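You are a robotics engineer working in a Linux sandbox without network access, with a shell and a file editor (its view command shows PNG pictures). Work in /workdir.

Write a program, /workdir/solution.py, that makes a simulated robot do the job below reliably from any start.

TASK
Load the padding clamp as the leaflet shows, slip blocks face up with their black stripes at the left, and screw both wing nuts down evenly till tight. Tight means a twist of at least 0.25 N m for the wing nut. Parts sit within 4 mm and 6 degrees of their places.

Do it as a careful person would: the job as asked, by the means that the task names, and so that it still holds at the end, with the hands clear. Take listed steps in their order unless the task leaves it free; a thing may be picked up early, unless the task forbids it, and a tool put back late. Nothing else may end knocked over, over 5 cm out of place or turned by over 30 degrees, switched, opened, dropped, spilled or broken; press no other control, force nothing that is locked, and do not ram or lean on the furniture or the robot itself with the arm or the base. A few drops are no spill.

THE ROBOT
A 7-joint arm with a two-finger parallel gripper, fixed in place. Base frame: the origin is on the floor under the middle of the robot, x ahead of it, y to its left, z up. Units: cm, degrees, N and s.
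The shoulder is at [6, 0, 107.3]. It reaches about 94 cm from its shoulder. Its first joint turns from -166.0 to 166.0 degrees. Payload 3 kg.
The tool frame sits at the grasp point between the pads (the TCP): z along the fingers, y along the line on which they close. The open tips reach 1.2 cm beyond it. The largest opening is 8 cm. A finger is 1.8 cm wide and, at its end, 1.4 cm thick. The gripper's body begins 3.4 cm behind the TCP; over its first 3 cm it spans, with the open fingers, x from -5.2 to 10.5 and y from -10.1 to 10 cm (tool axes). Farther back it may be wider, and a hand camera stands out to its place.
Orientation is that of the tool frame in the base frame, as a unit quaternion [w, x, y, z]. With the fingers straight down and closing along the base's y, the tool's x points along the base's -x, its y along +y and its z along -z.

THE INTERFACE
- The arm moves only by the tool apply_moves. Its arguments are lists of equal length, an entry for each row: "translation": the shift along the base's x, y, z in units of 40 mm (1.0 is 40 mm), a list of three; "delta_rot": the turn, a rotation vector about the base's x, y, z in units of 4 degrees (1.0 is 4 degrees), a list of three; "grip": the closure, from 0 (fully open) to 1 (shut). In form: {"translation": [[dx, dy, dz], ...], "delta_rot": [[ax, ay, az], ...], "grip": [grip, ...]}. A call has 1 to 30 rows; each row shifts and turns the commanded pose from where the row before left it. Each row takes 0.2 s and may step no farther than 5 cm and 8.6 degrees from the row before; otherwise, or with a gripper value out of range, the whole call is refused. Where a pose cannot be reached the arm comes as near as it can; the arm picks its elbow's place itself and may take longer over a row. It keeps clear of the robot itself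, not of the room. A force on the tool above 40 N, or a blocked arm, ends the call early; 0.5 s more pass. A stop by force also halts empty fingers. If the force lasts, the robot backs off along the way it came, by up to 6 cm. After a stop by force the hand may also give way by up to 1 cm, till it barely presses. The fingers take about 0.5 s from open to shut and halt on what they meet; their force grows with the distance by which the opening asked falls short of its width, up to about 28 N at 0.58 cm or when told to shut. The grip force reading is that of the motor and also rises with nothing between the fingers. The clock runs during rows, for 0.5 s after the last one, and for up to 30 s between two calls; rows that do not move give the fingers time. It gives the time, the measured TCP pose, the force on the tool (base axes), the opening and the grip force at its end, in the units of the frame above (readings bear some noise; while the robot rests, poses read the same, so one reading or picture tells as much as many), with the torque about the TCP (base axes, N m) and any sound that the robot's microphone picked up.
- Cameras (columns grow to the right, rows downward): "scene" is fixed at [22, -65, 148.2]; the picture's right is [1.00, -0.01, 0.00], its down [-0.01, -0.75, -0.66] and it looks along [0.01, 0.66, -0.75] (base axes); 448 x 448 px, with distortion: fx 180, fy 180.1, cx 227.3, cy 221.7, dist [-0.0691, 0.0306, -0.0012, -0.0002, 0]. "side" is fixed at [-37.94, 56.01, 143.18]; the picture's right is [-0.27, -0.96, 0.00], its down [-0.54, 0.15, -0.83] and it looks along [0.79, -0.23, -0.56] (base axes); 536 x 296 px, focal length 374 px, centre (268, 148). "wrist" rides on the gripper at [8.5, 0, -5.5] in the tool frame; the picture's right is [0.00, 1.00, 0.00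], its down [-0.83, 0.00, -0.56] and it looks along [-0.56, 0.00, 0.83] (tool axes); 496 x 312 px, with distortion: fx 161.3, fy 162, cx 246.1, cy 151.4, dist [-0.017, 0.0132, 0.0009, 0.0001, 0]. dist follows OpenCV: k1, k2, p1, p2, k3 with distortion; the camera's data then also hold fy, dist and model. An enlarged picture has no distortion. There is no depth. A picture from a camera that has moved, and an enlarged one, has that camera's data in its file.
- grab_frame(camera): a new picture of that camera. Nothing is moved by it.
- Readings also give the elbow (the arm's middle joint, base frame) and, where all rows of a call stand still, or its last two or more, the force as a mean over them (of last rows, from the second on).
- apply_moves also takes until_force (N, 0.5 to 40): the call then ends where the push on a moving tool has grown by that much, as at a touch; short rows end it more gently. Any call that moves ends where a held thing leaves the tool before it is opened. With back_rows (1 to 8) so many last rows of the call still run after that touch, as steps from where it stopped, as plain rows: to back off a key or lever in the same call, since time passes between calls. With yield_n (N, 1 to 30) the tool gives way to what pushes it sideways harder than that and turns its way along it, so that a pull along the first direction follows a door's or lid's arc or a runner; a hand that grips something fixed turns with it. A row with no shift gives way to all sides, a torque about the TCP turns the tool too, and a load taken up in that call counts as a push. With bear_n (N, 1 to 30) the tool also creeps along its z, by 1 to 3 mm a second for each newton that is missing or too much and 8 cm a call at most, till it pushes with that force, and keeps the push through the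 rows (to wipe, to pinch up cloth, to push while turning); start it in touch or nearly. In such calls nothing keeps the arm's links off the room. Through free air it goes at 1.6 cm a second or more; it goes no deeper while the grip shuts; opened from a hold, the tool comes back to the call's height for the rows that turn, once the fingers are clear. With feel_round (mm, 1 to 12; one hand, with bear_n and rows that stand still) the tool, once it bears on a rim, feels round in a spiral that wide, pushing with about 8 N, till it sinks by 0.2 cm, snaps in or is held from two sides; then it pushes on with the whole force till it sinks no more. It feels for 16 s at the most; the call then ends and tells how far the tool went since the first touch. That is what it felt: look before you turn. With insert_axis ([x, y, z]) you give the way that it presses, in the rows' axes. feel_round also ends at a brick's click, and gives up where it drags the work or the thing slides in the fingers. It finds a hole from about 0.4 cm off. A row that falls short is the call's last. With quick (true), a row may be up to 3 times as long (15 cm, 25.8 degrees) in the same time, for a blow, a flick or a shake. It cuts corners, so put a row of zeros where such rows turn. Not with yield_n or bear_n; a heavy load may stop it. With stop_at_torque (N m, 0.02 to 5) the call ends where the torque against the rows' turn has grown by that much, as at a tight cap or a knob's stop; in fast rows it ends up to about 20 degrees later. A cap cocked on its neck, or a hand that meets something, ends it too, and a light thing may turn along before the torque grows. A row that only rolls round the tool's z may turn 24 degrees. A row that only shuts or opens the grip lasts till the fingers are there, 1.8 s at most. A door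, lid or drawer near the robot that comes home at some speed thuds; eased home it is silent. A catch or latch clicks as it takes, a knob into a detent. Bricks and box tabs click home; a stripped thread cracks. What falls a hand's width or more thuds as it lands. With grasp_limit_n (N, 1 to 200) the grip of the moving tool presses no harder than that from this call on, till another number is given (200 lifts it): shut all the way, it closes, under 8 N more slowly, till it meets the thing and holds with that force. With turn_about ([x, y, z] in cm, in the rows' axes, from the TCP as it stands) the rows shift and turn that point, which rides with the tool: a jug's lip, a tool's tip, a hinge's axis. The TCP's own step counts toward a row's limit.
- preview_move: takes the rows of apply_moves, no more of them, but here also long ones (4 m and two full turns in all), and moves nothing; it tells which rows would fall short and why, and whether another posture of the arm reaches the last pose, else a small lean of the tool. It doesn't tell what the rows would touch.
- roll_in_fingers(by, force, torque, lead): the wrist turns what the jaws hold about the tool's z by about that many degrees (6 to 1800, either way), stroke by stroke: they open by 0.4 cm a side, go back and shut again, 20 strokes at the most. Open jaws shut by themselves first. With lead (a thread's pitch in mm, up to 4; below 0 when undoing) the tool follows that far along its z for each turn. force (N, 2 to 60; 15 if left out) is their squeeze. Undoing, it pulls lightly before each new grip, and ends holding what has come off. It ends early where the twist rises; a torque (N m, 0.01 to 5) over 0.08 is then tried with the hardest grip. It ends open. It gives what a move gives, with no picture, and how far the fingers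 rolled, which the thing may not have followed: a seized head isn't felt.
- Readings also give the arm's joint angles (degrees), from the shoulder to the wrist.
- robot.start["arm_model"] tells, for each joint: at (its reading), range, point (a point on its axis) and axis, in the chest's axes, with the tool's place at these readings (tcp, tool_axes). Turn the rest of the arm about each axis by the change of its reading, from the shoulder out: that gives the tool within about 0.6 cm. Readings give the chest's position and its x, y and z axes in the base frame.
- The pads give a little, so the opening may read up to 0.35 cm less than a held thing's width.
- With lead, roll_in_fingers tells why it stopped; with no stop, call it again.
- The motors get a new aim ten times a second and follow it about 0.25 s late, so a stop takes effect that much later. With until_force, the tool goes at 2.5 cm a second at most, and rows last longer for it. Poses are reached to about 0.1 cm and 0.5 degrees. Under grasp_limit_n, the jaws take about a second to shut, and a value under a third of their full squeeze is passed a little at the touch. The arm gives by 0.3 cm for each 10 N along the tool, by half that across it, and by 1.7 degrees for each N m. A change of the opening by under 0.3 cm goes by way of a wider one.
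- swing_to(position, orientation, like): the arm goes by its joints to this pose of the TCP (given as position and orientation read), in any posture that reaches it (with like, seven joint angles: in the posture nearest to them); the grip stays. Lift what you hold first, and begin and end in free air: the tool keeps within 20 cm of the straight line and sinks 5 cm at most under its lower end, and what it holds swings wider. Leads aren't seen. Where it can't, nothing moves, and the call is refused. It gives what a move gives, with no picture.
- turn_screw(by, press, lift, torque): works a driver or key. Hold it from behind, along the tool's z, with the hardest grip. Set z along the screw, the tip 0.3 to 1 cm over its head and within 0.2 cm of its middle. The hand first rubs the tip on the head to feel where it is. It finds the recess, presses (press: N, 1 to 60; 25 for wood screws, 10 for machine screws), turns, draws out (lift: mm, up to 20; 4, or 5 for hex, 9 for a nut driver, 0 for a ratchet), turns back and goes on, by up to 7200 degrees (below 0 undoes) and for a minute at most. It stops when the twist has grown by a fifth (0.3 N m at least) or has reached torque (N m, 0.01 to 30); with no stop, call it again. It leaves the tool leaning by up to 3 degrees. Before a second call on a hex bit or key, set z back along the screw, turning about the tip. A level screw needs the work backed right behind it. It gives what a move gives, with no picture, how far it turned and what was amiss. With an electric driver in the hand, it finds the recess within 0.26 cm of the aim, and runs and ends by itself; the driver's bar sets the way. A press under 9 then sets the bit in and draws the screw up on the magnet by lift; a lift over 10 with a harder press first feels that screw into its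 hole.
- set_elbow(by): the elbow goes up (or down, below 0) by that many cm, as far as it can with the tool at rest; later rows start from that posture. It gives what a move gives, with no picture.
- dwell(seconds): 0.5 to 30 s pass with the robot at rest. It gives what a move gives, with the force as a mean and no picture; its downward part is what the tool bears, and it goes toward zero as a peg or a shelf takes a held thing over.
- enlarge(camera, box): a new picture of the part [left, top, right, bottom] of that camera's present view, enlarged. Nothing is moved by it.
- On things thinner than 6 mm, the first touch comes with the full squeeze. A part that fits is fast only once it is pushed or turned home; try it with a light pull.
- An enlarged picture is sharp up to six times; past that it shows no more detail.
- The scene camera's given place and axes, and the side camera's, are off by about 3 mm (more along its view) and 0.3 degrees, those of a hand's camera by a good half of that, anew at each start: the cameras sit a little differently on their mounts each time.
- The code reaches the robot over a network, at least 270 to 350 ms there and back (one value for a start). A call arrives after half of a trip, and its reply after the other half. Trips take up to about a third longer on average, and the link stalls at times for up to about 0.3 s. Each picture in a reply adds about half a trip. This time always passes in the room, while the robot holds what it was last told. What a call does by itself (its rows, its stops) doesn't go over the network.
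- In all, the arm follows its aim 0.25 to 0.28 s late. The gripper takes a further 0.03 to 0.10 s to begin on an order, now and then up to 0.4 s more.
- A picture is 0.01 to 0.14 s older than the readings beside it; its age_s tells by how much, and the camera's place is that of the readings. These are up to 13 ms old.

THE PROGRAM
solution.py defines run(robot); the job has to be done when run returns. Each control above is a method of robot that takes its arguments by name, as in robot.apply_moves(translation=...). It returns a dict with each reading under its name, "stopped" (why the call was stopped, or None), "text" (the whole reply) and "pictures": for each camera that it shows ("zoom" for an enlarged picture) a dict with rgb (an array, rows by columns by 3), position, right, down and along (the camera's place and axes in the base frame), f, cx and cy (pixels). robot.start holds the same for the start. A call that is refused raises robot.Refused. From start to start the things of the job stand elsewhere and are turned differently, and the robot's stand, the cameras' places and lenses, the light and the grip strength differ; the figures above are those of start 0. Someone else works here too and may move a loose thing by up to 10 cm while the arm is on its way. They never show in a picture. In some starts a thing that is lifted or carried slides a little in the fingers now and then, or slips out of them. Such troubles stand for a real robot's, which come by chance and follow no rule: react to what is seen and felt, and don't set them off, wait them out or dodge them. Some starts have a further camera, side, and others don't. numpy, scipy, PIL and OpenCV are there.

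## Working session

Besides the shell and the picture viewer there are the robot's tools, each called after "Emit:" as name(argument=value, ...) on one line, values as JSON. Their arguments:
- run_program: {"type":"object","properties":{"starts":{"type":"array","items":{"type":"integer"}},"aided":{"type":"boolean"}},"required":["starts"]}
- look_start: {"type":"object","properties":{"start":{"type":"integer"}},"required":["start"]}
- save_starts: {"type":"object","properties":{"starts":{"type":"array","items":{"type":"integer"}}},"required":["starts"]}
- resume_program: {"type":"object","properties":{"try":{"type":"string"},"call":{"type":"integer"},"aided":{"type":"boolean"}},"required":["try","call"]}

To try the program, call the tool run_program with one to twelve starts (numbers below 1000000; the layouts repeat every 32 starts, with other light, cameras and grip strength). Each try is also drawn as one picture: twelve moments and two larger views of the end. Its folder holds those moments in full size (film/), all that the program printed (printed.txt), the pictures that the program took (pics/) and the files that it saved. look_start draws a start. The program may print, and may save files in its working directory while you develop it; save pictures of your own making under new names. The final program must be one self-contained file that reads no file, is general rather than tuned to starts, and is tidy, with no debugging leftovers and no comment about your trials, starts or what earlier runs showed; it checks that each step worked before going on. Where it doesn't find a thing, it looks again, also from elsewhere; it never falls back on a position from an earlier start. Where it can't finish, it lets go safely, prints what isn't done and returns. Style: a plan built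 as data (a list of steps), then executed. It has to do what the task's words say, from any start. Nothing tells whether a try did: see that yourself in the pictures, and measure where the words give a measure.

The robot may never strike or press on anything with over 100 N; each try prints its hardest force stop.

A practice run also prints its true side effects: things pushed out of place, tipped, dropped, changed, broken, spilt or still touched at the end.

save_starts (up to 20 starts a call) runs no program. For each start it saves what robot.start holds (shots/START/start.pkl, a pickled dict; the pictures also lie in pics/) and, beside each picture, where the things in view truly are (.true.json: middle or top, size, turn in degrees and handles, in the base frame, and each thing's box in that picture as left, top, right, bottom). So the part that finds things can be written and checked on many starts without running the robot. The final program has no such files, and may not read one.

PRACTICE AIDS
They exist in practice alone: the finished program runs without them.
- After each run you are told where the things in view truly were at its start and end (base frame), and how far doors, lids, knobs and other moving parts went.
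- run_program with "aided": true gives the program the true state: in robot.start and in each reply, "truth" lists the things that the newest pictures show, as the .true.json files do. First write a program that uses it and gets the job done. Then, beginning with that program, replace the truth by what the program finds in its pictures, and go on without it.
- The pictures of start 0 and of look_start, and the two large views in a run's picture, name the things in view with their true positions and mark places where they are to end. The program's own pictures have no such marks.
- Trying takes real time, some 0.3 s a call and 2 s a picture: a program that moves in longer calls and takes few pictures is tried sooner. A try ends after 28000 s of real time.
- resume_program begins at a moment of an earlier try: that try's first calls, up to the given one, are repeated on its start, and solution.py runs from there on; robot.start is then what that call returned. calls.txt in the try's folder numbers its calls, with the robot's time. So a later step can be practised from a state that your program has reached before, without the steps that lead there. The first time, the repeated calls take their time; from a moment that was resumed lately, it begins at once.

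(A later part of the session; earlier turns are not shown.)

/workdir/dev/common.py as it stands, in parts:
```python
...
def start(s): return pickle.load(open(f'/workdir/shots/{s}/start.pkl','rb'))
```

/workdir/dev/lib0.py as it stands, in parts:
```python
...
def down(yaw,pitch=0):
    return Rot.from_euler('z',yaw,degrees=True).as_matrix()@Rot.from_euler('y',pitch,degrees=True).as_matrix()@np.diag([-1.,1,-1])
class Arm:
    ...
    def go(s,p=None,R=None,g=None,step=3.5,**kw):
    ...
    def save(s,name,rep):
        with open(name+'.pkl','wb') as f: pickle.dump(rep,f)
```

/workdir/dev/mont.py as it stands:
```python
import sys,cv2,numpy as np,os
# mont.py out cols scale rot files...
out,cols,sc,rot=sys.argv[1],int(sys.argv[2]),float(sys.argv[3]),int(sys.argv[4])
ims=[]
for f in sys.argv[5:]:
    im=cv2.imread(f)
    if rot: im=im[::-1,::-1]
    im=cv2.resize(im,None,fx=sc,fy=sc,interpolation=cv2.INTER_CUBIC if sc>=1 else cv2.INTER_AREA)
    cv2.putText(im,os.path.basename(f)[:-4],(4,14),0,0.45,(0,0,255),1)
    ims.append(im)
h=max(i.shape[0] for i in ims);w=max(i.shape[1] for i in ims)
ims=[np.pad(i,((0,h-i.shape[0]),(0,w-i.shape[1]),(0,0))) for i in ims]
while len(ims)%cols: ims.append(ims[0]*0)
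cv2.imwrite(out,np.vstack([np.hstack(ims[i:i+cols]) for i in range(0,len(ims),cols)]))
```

View /workdir/dev/m1.png

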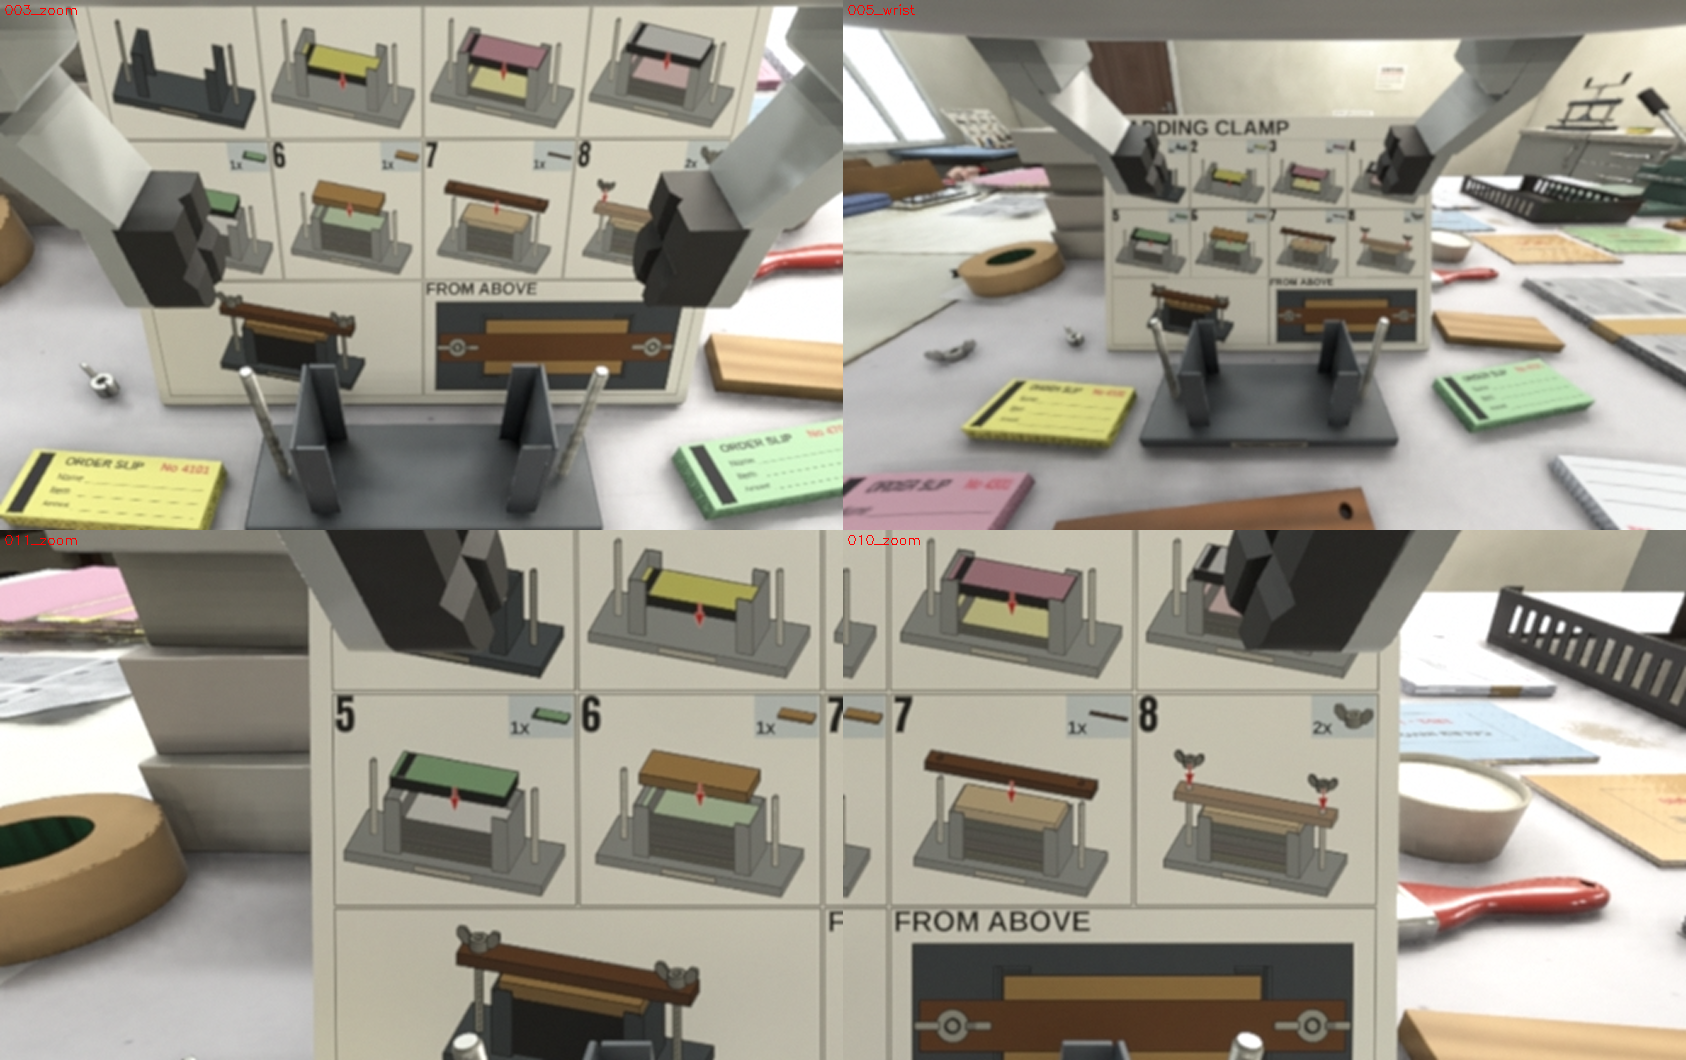

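View /workdir/dev/m2.png

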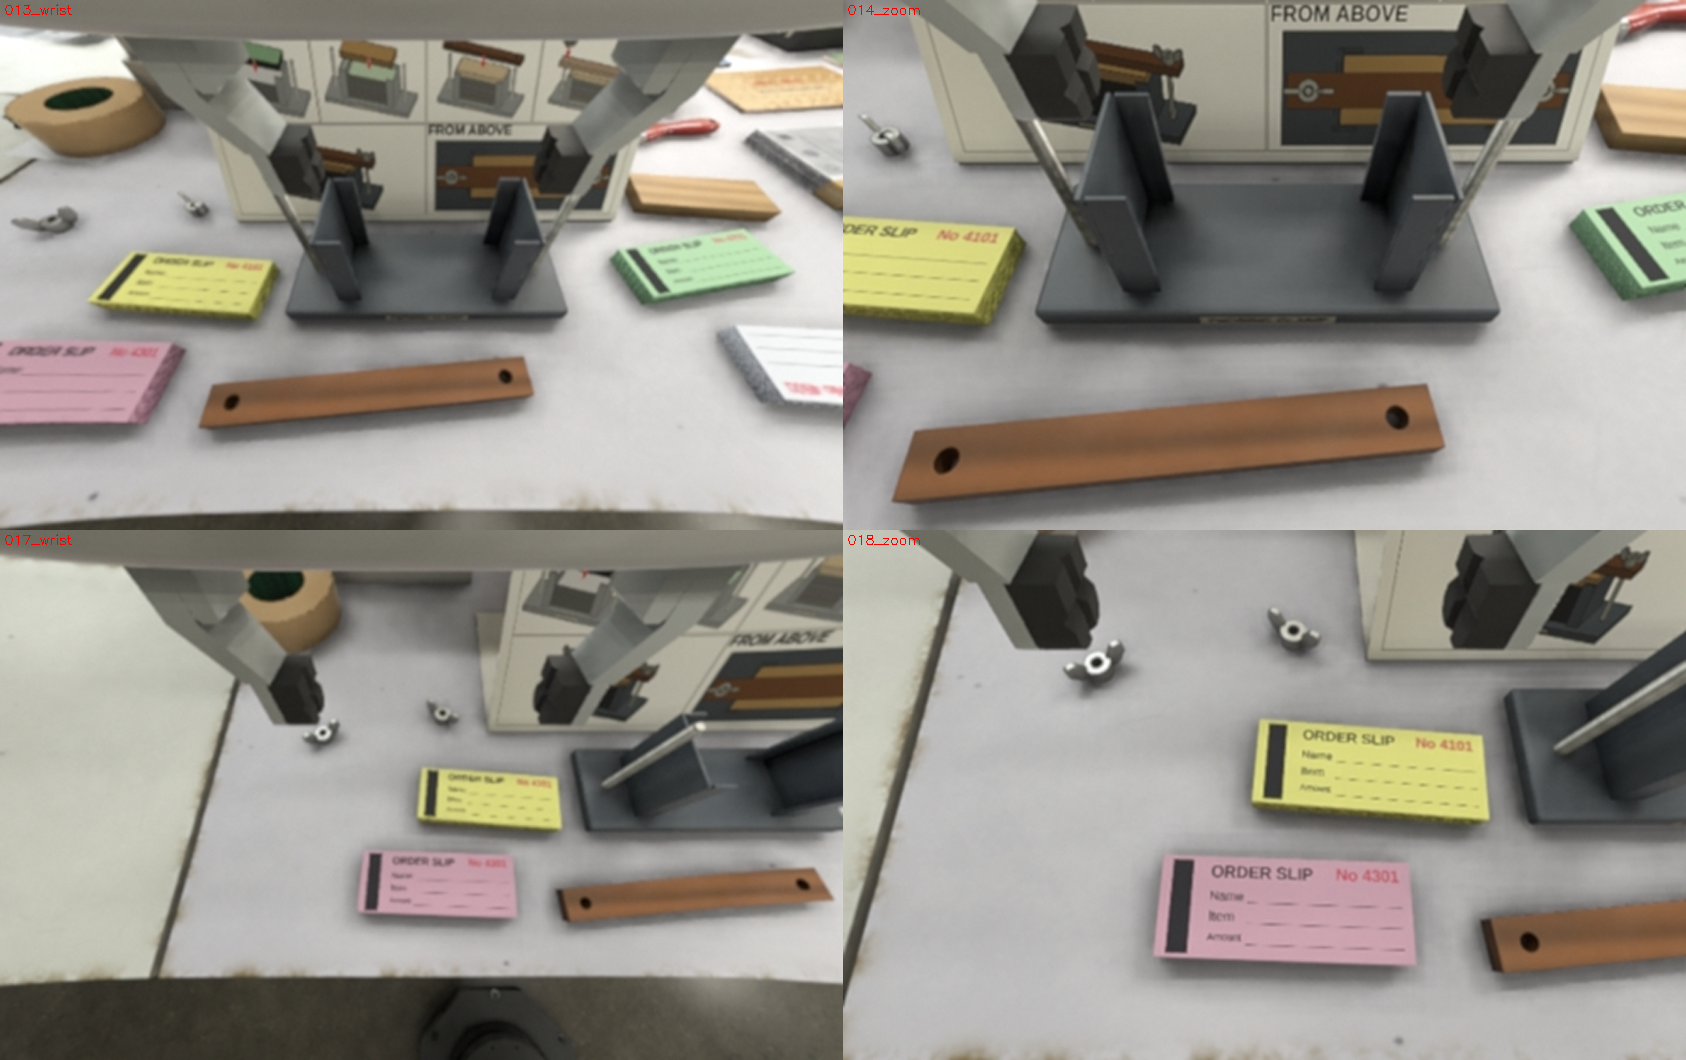

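```bash
cd /workdir; cat >> dev/lib0.py <<'E'
def proj(c,P):
    d=np.asarray(P,float)-np.array(c['position']); x=d@np.array(c['right']); y=d@np.array(c['down']); z=d@np.array(c['along']); x=x/z;y=y/z
    if c.get('dist') is not None:
        k1,k2,p1,p2,k3=c['dist']; r2=x*x+y*y; s=1+k1*r2+k2*r2**2+k3*r2**3
        x,y=x*s+2*p1*x*y+p2*(r2+2*x*x),y*s+p1*(r2+2*y*y)+2*p2*x*y
    return np.stack([c['cx']+c['f']*x,c['cy']+c.get('fy',c['f'])*y],-1)
def zoom_at(robot,cam,c,P,rad):
    P=np.array(P,float); uv=proj(c,P); z=(P-np.array(c['position']))@np.array(c['along']); r=c['f']*rad/z
    h,w=c['rgb'].shape[:2]
    return robot.enlarge(camera=cam,box=[max(0,uv[0]-r*w/h),max(0,uv[1]-r),min(w,uv[0]+r*w/h),min(h,uv[1]+r)])
E
cat dev/lib0.py > solution.py; cat >> solution.py <<'E'
def run(robot):
    a=Arm(robot)
    T={t['name']:t for t in robot.start['truth']}
    c=T['padding clamp']; yaw=c['yaw']+90; C=np.array(c['centre']); C[2]=76
    u=np.array([np.cos(np.radians(c['yaw'])),np.sin(np.radians(c['yaw'])),0]); v=np.array([-u[1],u[0],0]); z=np.array([0,0,1.])
    sc=robot.start['pictures']['scene']
    log=[]
    P=np.array([55,25,126.]); d=P-sc['position']; az=np.degrees(np.arctan2(d[1],d[0]))
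    for dy,g in ((90,0),(0,0),(0,1)):
        r=a.go(P,down(az+dy),g); r=robot.dwell(seconds=1)
        log.append((r,zoom_at(robot,'scene',sc,P+8*z,13)))
        log.append((r,zoom_at(robot,'scene',sc,P+2*z,7)))
        log.append((r,robot.enlarge(camera='wrist',box=[150,160,342,280])))
    a.go(C-12*v+28*z,down(yaw),0)
    for (du,dv,dz,dyaw,pit) in ((0,-8,20,0,0),(0,-12,12,0,-15),(0,0,22,90,15),(-6,0,20,90,0),(0,0,22,-90,15),(6,0,20,-90,0),(-24,4,14,-90,-15)):
        r=a.go(C+du*u+dv*v+dz*z,down(yaw+dyaw,pit)); r=robot.dwell(seconds=.5)
        w=robot.grab_frame(camera='wrist'); log.append((r,w)); w=w['pictures']['wrist']
        for s in (-1,1):
            try: log.append((r,zoom_at(robot,'wrist',w,C+s*8*u+6*z,6)))
            except Exception as e: print(e)
    a.save('log',log)
E
```

```text
(no output)
```

Emit:
run_program(starts=[1], aided=true)

```text
start 1: the program ran to its end; ended at 57 s after 51 calls; force stops 0; side effects: none; picture: runs/005_start1/film.png
truly, at the start (base frame, cm): yellow slip block middle [28.4, 60.6, 76.8], turned -35.0 degrees; pink slip block middle [24.4, 50.7, 76.8], turned -33.0 degrees; white slip block middle [63.2, 14.3, 76.8], turned -65.0 degrees; green slip block middle [65.6, 25.4, 76.8], turned 138.0 degrees; plywood pressing board middle [80.3, 30.5, 76.8], turned -17.0 degrees; brown clamp bar middle [43.4, 30.9, 76.7], turned 145.0 degrees; wing nut middle [32.4, 68.1, 77.0], turned 46.0 degrees; wing nut middle [32.0, 75.9, 77.0], turned 60.0 degrees; padding clamp middle [47.5, 44.7, 81.9], turned -45.0 degrees; leaflet middle [59.4, 56.6, 89.3], turned -45.0 degrees
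truly, at the end (base frame, cm): yellow slip block middle [28.4, 60.6, 76.8], turned -35.0 degrees; pink slip block middle [24.4, 50.7, 76.8], turned -33.0 degrees; white slip block middle [63.2, 14.3, 76.8], turned -65.0 degrees; green slip block middle [65.6, 25.4, 76.8], turned 138.0 degrees; plywood pressing board middle [80.3, 30.5, 76.8], turned -17.0 degrees; brown clamp bar middle [43.4, 30.9, 76.7], turned 145.0 degrees; wing nut middle [32.4, 68.1, 77.0], turned 46.0 degrees; wing nut middle [32.0, 75.9, 77.0], turned 60.0 degrees; padding clamp middle [47.5, 44.7, 81.9], turned -45.0 degrees; leaflet middle [59.4, 56.6, 89.3], turned -45.0 degrees; brown tape roll middle [33.1, 96.3, 78.1], turned 135.0 degrees; white booklet parcel middle [52.1, 92.8, 97.7], turned 131.0 degrees; square white offcut middle [30.8, 96.9, 76.0], its own corners [[39.7, 96.1, 76.0], [31.8, 105.8, 76.0], [21.9, 97.8, 76.0], [29.7, 88.1, 76.0]], 100% lying open; white booklet parcel middle [52.0, 94.8, 79.2], turned 133.0 degrees; red wrapped booklet pack middle [70.0, 71.2, 87.9], turned 135.0 degrees; red wrapped booklet pack middle [70.1, 70.9, 91.3], turned 133.0 degrees
go [ 55.  25. 126.] -> [54.98, 24.98, 125.82] None [1.1, 0.1, -0.1] [0.0, 0.04, -0.03] 8.02 0.0 [31.1, -1.1, -4.1, 92.2, 0.1, 89.0, -36.6] 2.3
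go [ 55.  25. 126.] -> [54.92, 25.07, 125.94] None [-0.2, -0.6, -0.2] [0.01, 0.01, 0.01] 8.02 0.0 [29.4, -1.2, -2.1, 92.1, -0.3, 89.0, 53.8] 8.8
go [ 55.  25. 126.] -> [54.92, 25.06, 125.95] None [0.4, 0.3, 0.5] [-0.02, -0.02, -0.01] 0.0 29.8 [29.4, -1.2, -2.1, 92.1, -0.2, 89.0, 53.6] 13.5
go [ 39.01  36.21 104.  ] -> [38.96, 36.14, 104.01] None [0.8, -0.2, 0.0] [0.02, -0.02, 0.0] 7.99 0.0 [40.9, -7.8, 6.6, 132.3, 1.1, 55.8, 1.5] 19.5
go [41.84 39.04 96.  ] -> [41.75, 39.14, 96.13] None [0.1, -0.5, -0.3] [0.03, 0.01, -0.01] 7.99 0.1 [40.4, 5.4, 7.2, 129.3, -0.8, 45.5, 3.1] 20.9
go [39.01 36.21 88.  ] -> [39.07, 36.36, 88.19] None [0.2, 0.1, 0.6] [0.03, 0.0, 0.0] 7.99 0.1 [41.2, 7.3, 5.4, 148.8, -7.8, 8.9, 9.0] 25.1
go [47.5 44.7 98. ] -> [47.57, 44.87, 97.85] None [-0.1, 0.8, 0.1] [-0.01, -0.02, 0.03] 7.99 0.1 [40.2, 17.8, 11.4, 109.3, -21.9, 57.0, -71.4] 31.1
go [43.26 48.94 96.  ] -> [43.42, 48.97, 95.88] None [-0.8, -0.5, -0.2] [0.04, 0.02, -0.01] 7.99 0.1 [37.1, 19.4, 16.6, 110.8, -7.1, 50.7, -77.5] 35.1
go [47.5 44.7 98. ] -> [47.35, 44.88, 97.96] None [0.0, 0.1, -0.5] [0.02, -0.02, 0.0] 7.99 0.1 [47.6, 16.6, -4.1, 110.9, 20.0, 54.5, 76.9] 43.5
go [51.74 40.46 96.  ] -> [51.69, 40.73, 95.93] None [-0.1, -0.4, 0.0] [0.0, 0.01, 0.03] 7.99 0.1 [50.3, 18.2, -9.1, 111.7, 3.5, 50.4, 84.7] 47.7
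go [33.36 64.5  90.  ] -> [33.35, 64.62, 90.03] None [0.2, -0.1, -0.1] [-0.01, 0.01, -0.01] 7.99 0.1 [78.5, 41.9, -10.9, 82.2, -7.1, 62.9, 118.7] 53.8
```

```bash
cd /workdir; P=runs/005_start1/pics; ls $P/*.png | xargs -n1 basename | tr '\n' ' '; ls runs/005_start1; F=($(ls $P/*.png | grep -v 000_)); python3 dev/mont.py dev/m1.png 3 1.25 0 ${F[@]:0:9}; python3 dev/mont.py dev/m2.png 3 1.25 1 ${F[@]:9:12};  python3 dev/mont.py dev/m3.png 3 1.25 1 ${F[@]:21}
```

```text
000_scene.png 000_side.png 000_wrist.png 003_zoom.png 004_zoom.png 005_zoom.png 010_zoom.png 011_zoom.png 012_zoom.png 015_zoom.png 017_zoom.png 018_zoom.png 023_wrist.png 024_zoom.png 025_zoom.png 029_wrist.png 030_zoom.png 031_zoom.png 035_wrist.png 036_zoom.png 037_zoom.png 040_wrist.png 041_zoom.png 042_zoom.png 047_wrist.png 048_zoom.png 049_zoom.png 053_wrist.png 054_zoom.png 055_zoom.png 059_wrist.png 060_zoom.png 061_zoom.png calls.txt
film
film.png
log.pkl
pics
printed.txt
solution.py
```

View /workdir/dev/m1.png

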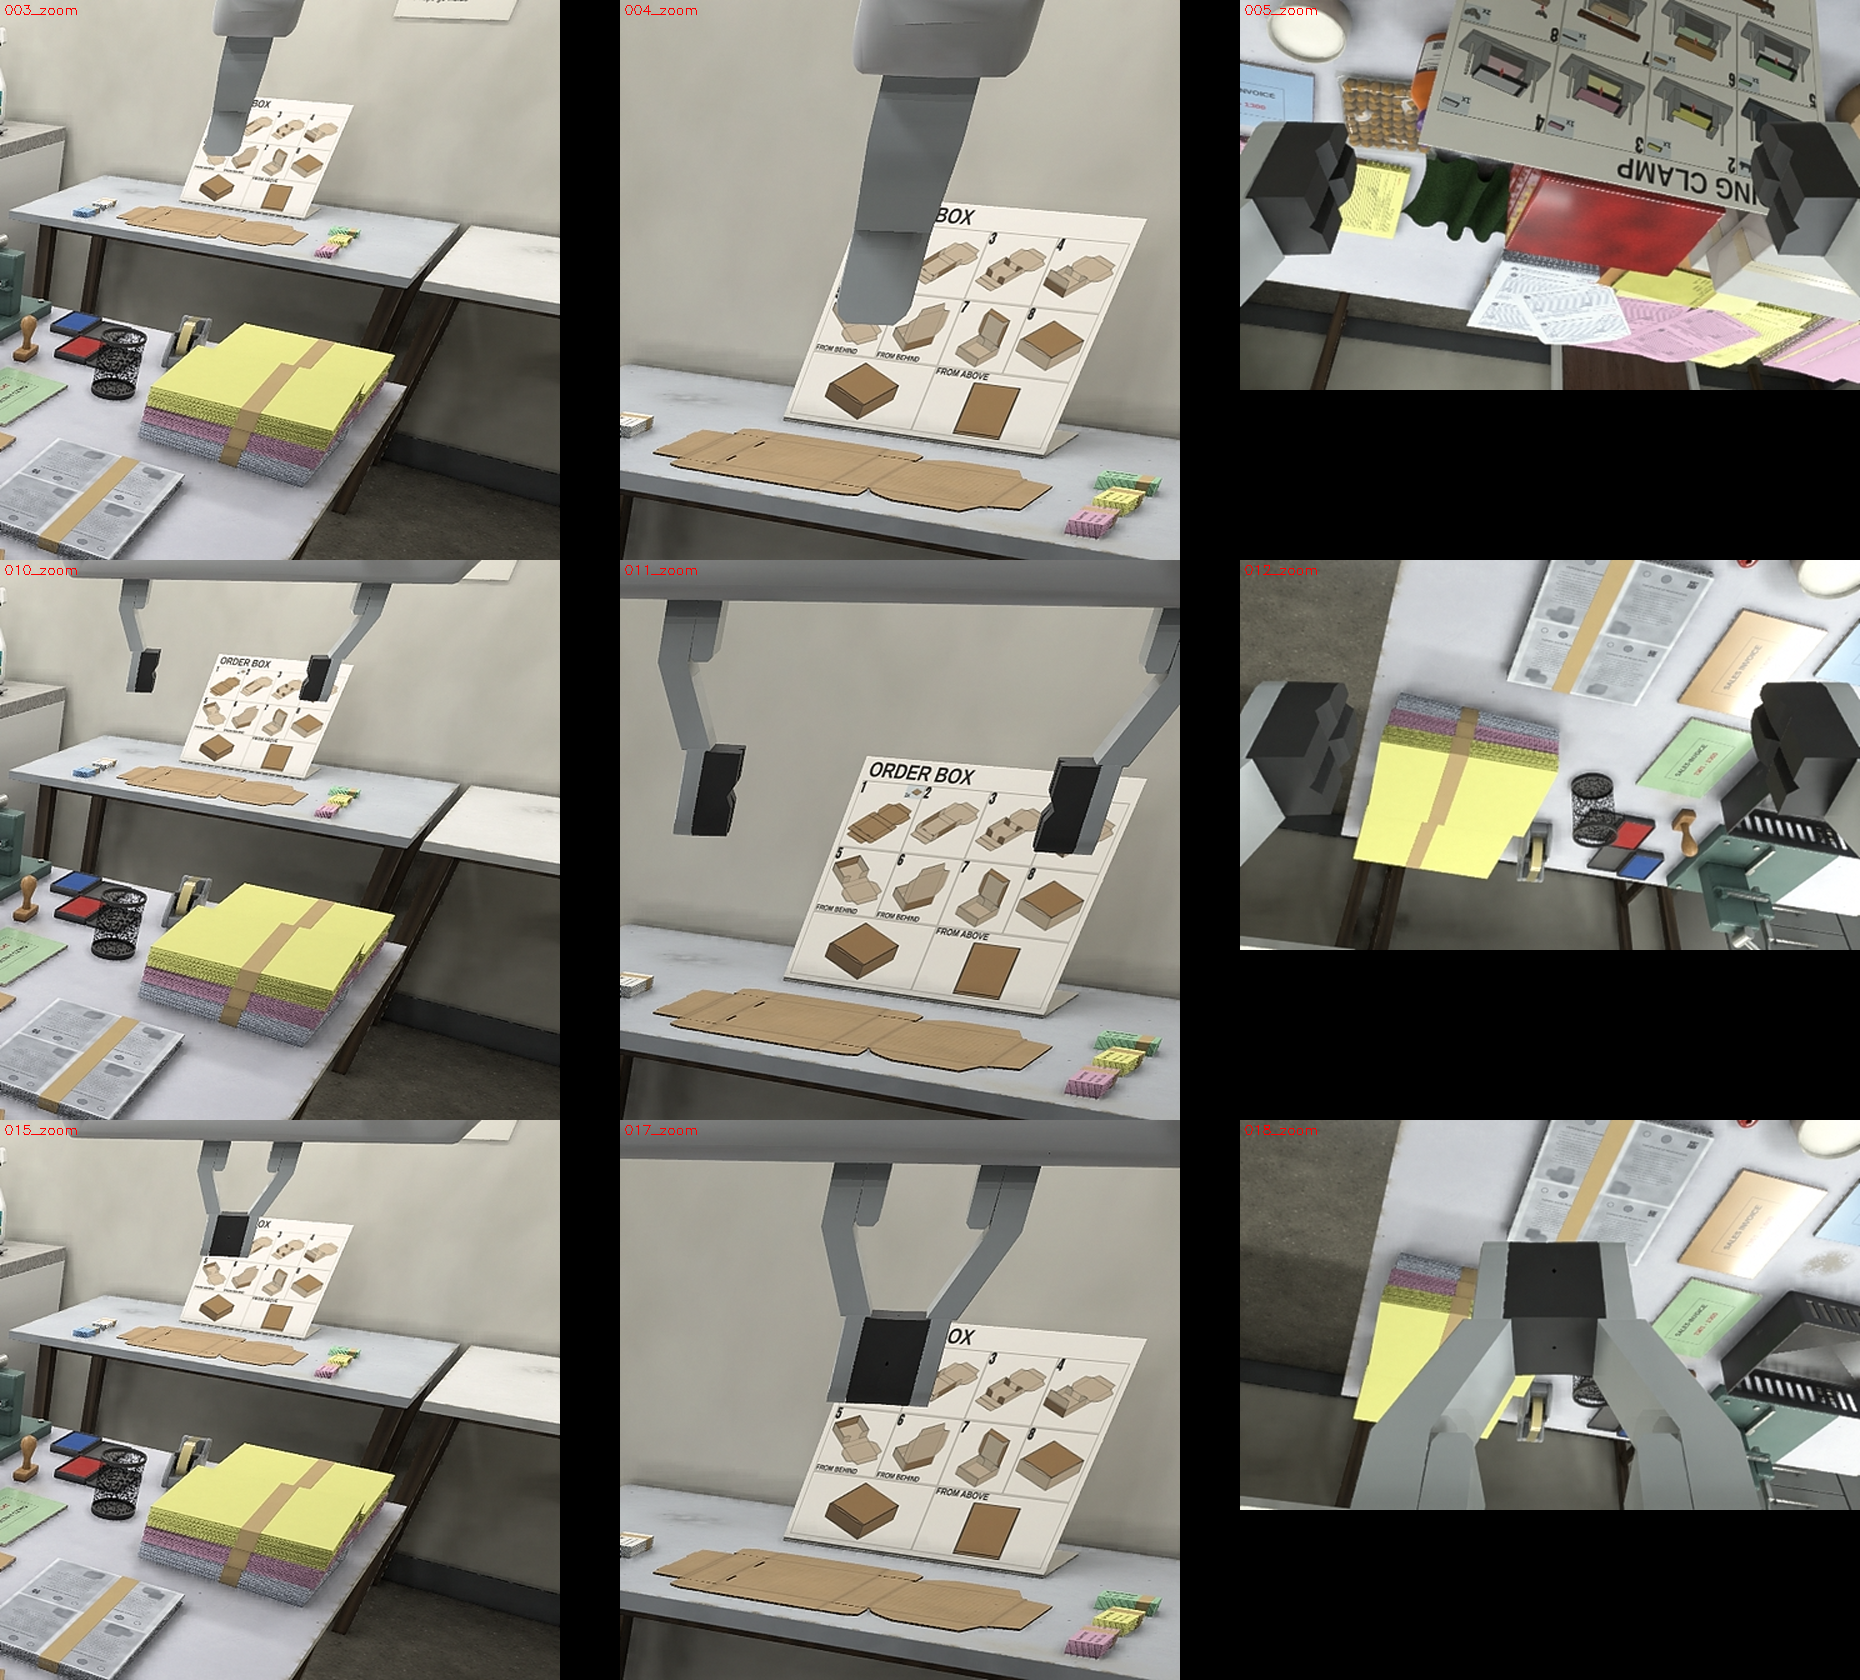

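View /workdir/dev/m2.png

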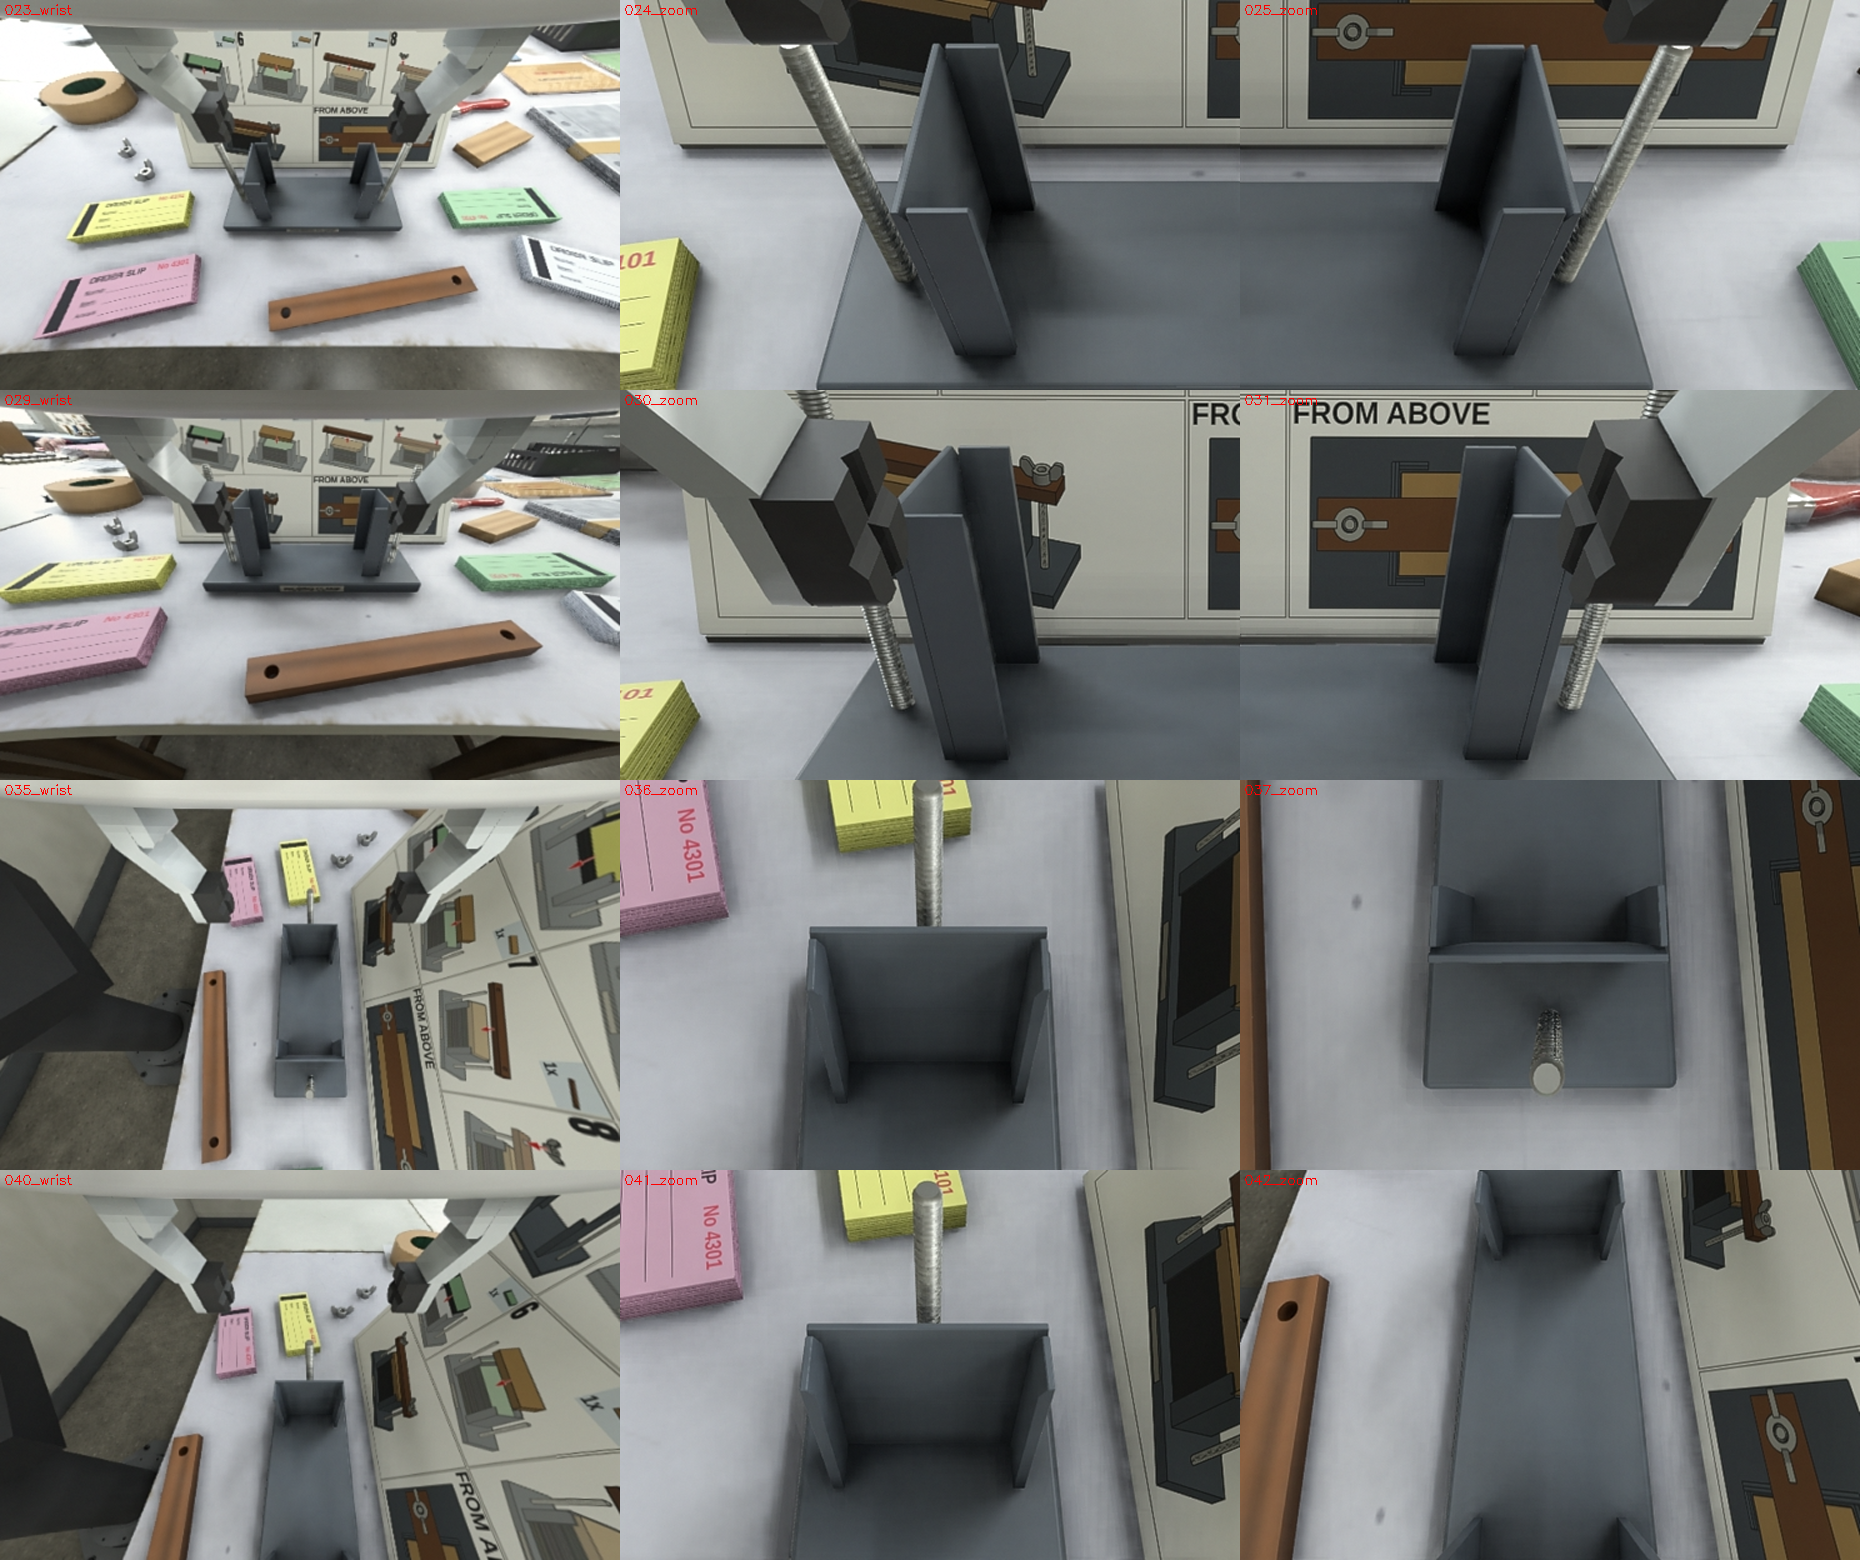

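View /workdir/dev/m3.png

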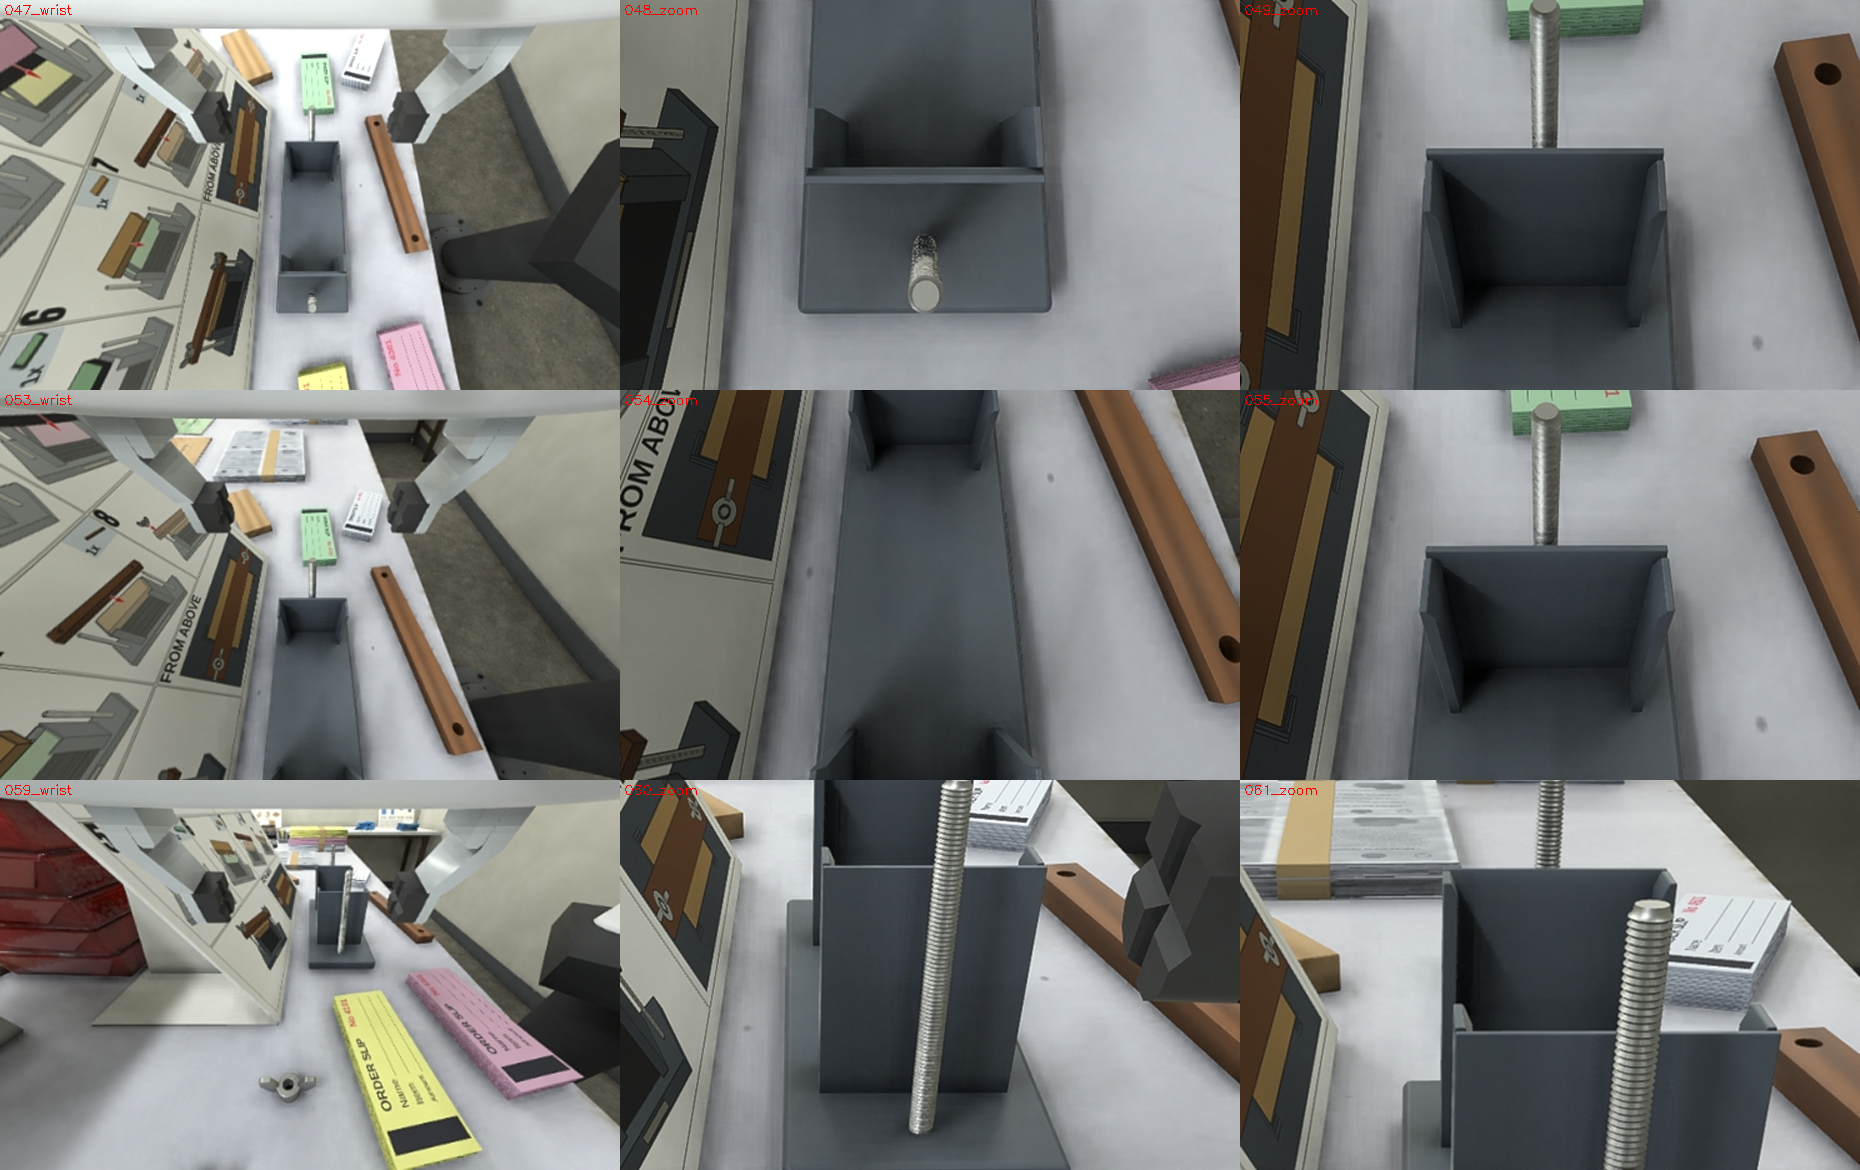

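```bash
cd /workdir/dev; cat > tri.py <<'E'
import json,numpy as np,cv2
from lib0 import proj
P='/workdir/runs/005_start1/pics/'
def cam(n): return json.load(open(P+n+'.json'))
def ray(c,x,y):
    K=np.array([[c['f'],0,c['cx']],[0,c.get('fy',c['f']),c['cy']],[0,0,1]])
    p=cv2.undistortPoints(np.array([[[x,y]]],float),K,np.array(c.get('dist',[0]*5),float))[0,0]
    d=p[0]*np.array(c['right'])+p[1]*np.array(c['down'])+np.array(c['along']); return np.array(c['position']),d/np.linalg.norm(d)
def mray(n,X,Y): return ray(cam(n),496-(X%620)/1.25,312-(Y%390)/1.25)
C=np.array([47.5,44.7,76]);u=np.array([1,-1,0])/2**.5;v=np.array([1,1,0])/2**.5;M=np.array([u,v,[0,0,1]])
def tri(name,*obs):
    A=0;b=0;R=[mray(*o) for o in obs]
    for o,d in R: Q=np.eye(3)-np.outer(d,d);A=A+Q;b=b+Q@o
    X=np.linalg.solve(A,b); print(name,np.round(M@(X-C),2),np.round([np.linalg.norm(np.cross(X-o,d)) for o,d in R],2))
def onz(name,ob,z):
    o,d=mray(*ob);print(name,np.round(M@(o+d*(z-o[2])/d[2]-C),2))
tri('Lwall top front',('036_zoom',811,927),('041_zoom',808,1324),('048_zoom',1045,182),('060_zoom',1046,866),('024_zoom',897,212))
tri('Lwall top back',('036_zoom',1047,927),('041_zoom',1048,1324),('048_zoom',805,182),('060_zoom',822,868))
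tri('Rwall top front',('049_zoom',1663,149),('055_zoom',1667,546),('037_zoom',1429,962),('025_zoom',1580,213))
tri('Rwall top back',('049_zoom',1427,149),('055_zoom',1427,547),('037_zoom',1669,962))
tri('Lstud top',('036_zoom',928,787),('041_zoom',927,1190),('048_zoom',925,296),('061_zoom',1651,905))
tri('Rstud top',('049_zoom',1545,6),('055_zoom',1546,412),('037_zoom',1547,1078))
tri('Lstud bot',('024_zoom',906,279),('030_zoom',903,705),('060_zoom',920,1130))
tri('L lip front top tip',('024_zoom',972,211),('030_zoom',965,516),('036_zoom',807,990))
tri('L lip front bot tip',('024_zoom',1016,354),('030_zoom',1008,759),('036_zoom',835,1103))
tri('L lip back bot tip inner',('024_zoom',1034,210),('030_zoom',1039,662),('036_zoom',1014,1103))
tri('base L front top',('024_zoom',818,385),('048_zoom',1051,312))
tri('base L back top',('030_zoom',879,645),('048_zoom',798,312))
onz('lip in front',('036_zoom',847,1103),77.2);onz('lip in back',('036_zoom',1013,1103),77.2);onz('wall in',('036_zoom',930,1062),77.2);onz('wall in R',('049_zoom',1545,286),77.2)
tri('leaflet BL',('024_zoom',673,145),('030_zoom',701,637),('036_zoom',1075,765+20),) 
tri('leaflet BL',('024_zoom',673,145),('030_zoom',701,637),('059_wrist',281,1020),) 
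tri('leaflet BR',('025_zoom',1787,143),('031_zoom',1764,635),('055_zoom',1388,405))
# hand
c=cam('011_zoom');T=np.array([54.92,25.07,125.94]);n=T-np.array(c['position']);n[2]=0;n/=np.linalg.norm(n);yy=np.array([-n[1],n[0],0])
for nm,X,Y in (('tip L in',728,836),('tip L out',672,834),('pad top',745,746),('knee',657,646),('root out',665,601),('root in',722,601),('tip R in',1036,852),('tip R out',1095,854)):
    o,d=ray(c,(X-620)/1.25,(Y-560)/1.25);Q=o+d*((T-o)@n)/(d@n)-T;print(nm,round(Q@yy,2),round(Q[2],2))
c=cam('004_zoom');T=np.array([54.98,24.98,125.9])
for nm,X,Y in (('tip',850,325),('tip',895,325),('side',838,312),('side',910,312),('body',860,76),('body',1008,77),('body',853,62),('body',1027,58),('body',865,0),('body',1040,0)):
    o,d=ray(c,(X-620)/1.25,(Y)/1.25);off=5 if nm!='body' else 9.5;Q=o+d*((T-off*n-o)@n)/(d@n)-T;print(nm,round(Q@yy,2),round(Q[2],2))
E
python3 tri.py
```

```text
Lwall top front [-7.56 -3.18  9.11] [0.06 0.09 0.1  0.05 0.02]
Lwall top back [-7.58  3.29  9.09] [0.07 0.1  0.11 0.06]
Rwall top front [ 7.48 -3.16  9.04] [0.07 0.02 0.11 0.06]
Rwall top back [7.52 3.32 9.02] [0.06 0.04 0.08]
Lstud top [-9.86  0.03 11.87] [0.08 0.1  0.12 0.05]
Rstud top [ 9.8   0.06 11.82] [0.05 0.05 0.1 ]
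Lstud bot [-9.97  0.02  1.61] [0.13 0.05 0.1 ]
L lip front top tip [-5.57 -3.24  9.19] [0.02 0.01 0.01]
L lip front bot tip [-5.66 -3.29  1.79] [0.06 0.02 0.08]
L lip back bot tip inner [-5.67  2.89  1.74] [0.07 0.03 0.07]
base L front top [-12.05  -4.25   1.55] [0.02 0.02]
base L back top [-12.13   4.57   1.59] [0.16 0.16]
lip in front [-5.84 -2.95  1.2 ]
lip in back [-5.83  2.9   1.2 ]
wall in [-7.44 -0.03  1.2 ]
wall in R [7.37 0.17 1.2 ]
leaflet BL [-20.16   5.99   1.37] [0.45 0.17 0.32]
leaflet BL [-21.04   7.14   0.76] [0.1  0.15 0.17]
leaflet BR [20.76  7.51  0.51] [0.08 0.02 0.06]
tip L in 3.67 -0.94
tip L out 5.22 -0.96
pad top 3.68 0.94
knee 6.44 2.83
root out 6.42 3.68
root in 4.96 3.7
tip R in -4.46 -0.93
tip R out -5.93 -0.91
tip 0.14 -1.1
tip -0.95 -1.04
side 0.51 -0.85
side -1.22 -0.77
body 1.16 3.69
body -1.81 3.73
body 1.37 3.9
body -2.08 4.01
body 1.4 4.82
body -2.01 4.85
```

```bash
cd /workdir; cat dev/lib0.py > solution.py; cat >> solution.py <<'E'
def run(robot):
    a=Arm(robot); z=np.array([0,0,1.])
    sc=robot.start['pictures']['scene']
    log=[]
    P=np.array([62,5,116.]); d=P-sc['position']; az=np.degrees(np.arctan2(d[1],d[0]))
    for dy,g in ((90,0),(0,0),(45,0)):
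        r=a.go(P,down(az+dy),g); r=robot.dwell(seconds=1); print(r['position'],r['orientation'])
        log.append((r,zoom_at(robot,'scene',sc,P+8*z,14)))
    a.save('log',log)
E
```

```text
(no output)
```

Emit:
run_program(starts=[1], aided=true)

```text
start 1: the program ran to its end; ended at 15 s after 9 calls; force stops 0; side effects: none; picture: runs/006_start1/film.png
truly, at the start (base frame, cm): yellow slip block middle [28.4, 60.6, 76.8], turned -35.0 degrees; pink slip block middle [24.4, 50.7, 76.8], turned -33.0 degrees; white slip block middle [63.2, 14.3, 76.8], turned -65.0 degrees; green slip block middle [65.6, 25.4, 76.8], turned 138.0 degrees; plywood pressing board middle [80.3, 30.5, 76.8], turned -17.0 degrees; brown clamp bar middle [43.4, 30.9, 76.7], turned 145.0 degrees; wing nut middle [32.4, 68.1, 77.0], turned 46.0 degrees; wing nut middle [32.0, 75.9, 77.0], turned 60.0 degrees; padding clamp middle [47.5, 44.7, 81.9], turned -45.0 degrees; leaflet middle [59.4, 56.6, 89.3], turned -45.0 degrees
truly, at the end (base frame, cm): yellow slip block middle [28.4, 60.6, 76.8], turned -35.0 degrees; pink slip block middle [24.4, 50.7, 76.8], turned -33.0 degrees; white slip block middle [63.2, 14.3, 76.8], turned -65.0 degrees; green slip block middle [65.6, 25.4, 76.8], turned 138.0 degrees; plywood pressing board middle [80.3, 30.5, 76.8], turned -17.0 degrees; brown clamp bar middle [43.4, 30.9, 76.7], turned 145.0 degrees; wing nut middle [32.4, 68.1, 77.0], turned 46.0 degrees; wing nut middle [32.0, 75.9, 77.0], turned 60.0 degrees
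go [ 62.   5. 116.] -> [62.03, 5.03, 115.86] None [0.7, 0.2, 0.4] [-0.01, 0.0, -0.04] 8.02 0.0 [21.2, 0.2, -16.2, 105.3, 0.3, 74.8, -46.8] 2.3
[62.0, 5.06, 115.81] [-0.001, -0.434, 0.901, 0.002]
go [ 62.   5. 116.] -> [62.02, 5.08, 115.95] None [0.0, -0.7, 0.5] [-0.01, -0.01, -0.02] 8.02 0.0 [20.0, -0.1, -14.8, 105.6, -0.1, 74.4, 43.7] 7.9
[61.99, 5.09, 115.93] [0.001, 0.328, 0.945, 0.001]
go [ 62.   5. 116.] -> [61.97, 5.0, 115.97] None [0.4, 0.3, 0.5] [-0.01, 0.0, -0.04] 8.02 0.1 [19.4, -0.1, -14.3, 105.5, 0.1, 74.5, -1.9] 12.2
[61.97, 5.01, 115.97] [0.0, -0.058, 0.998, 0.001]
```

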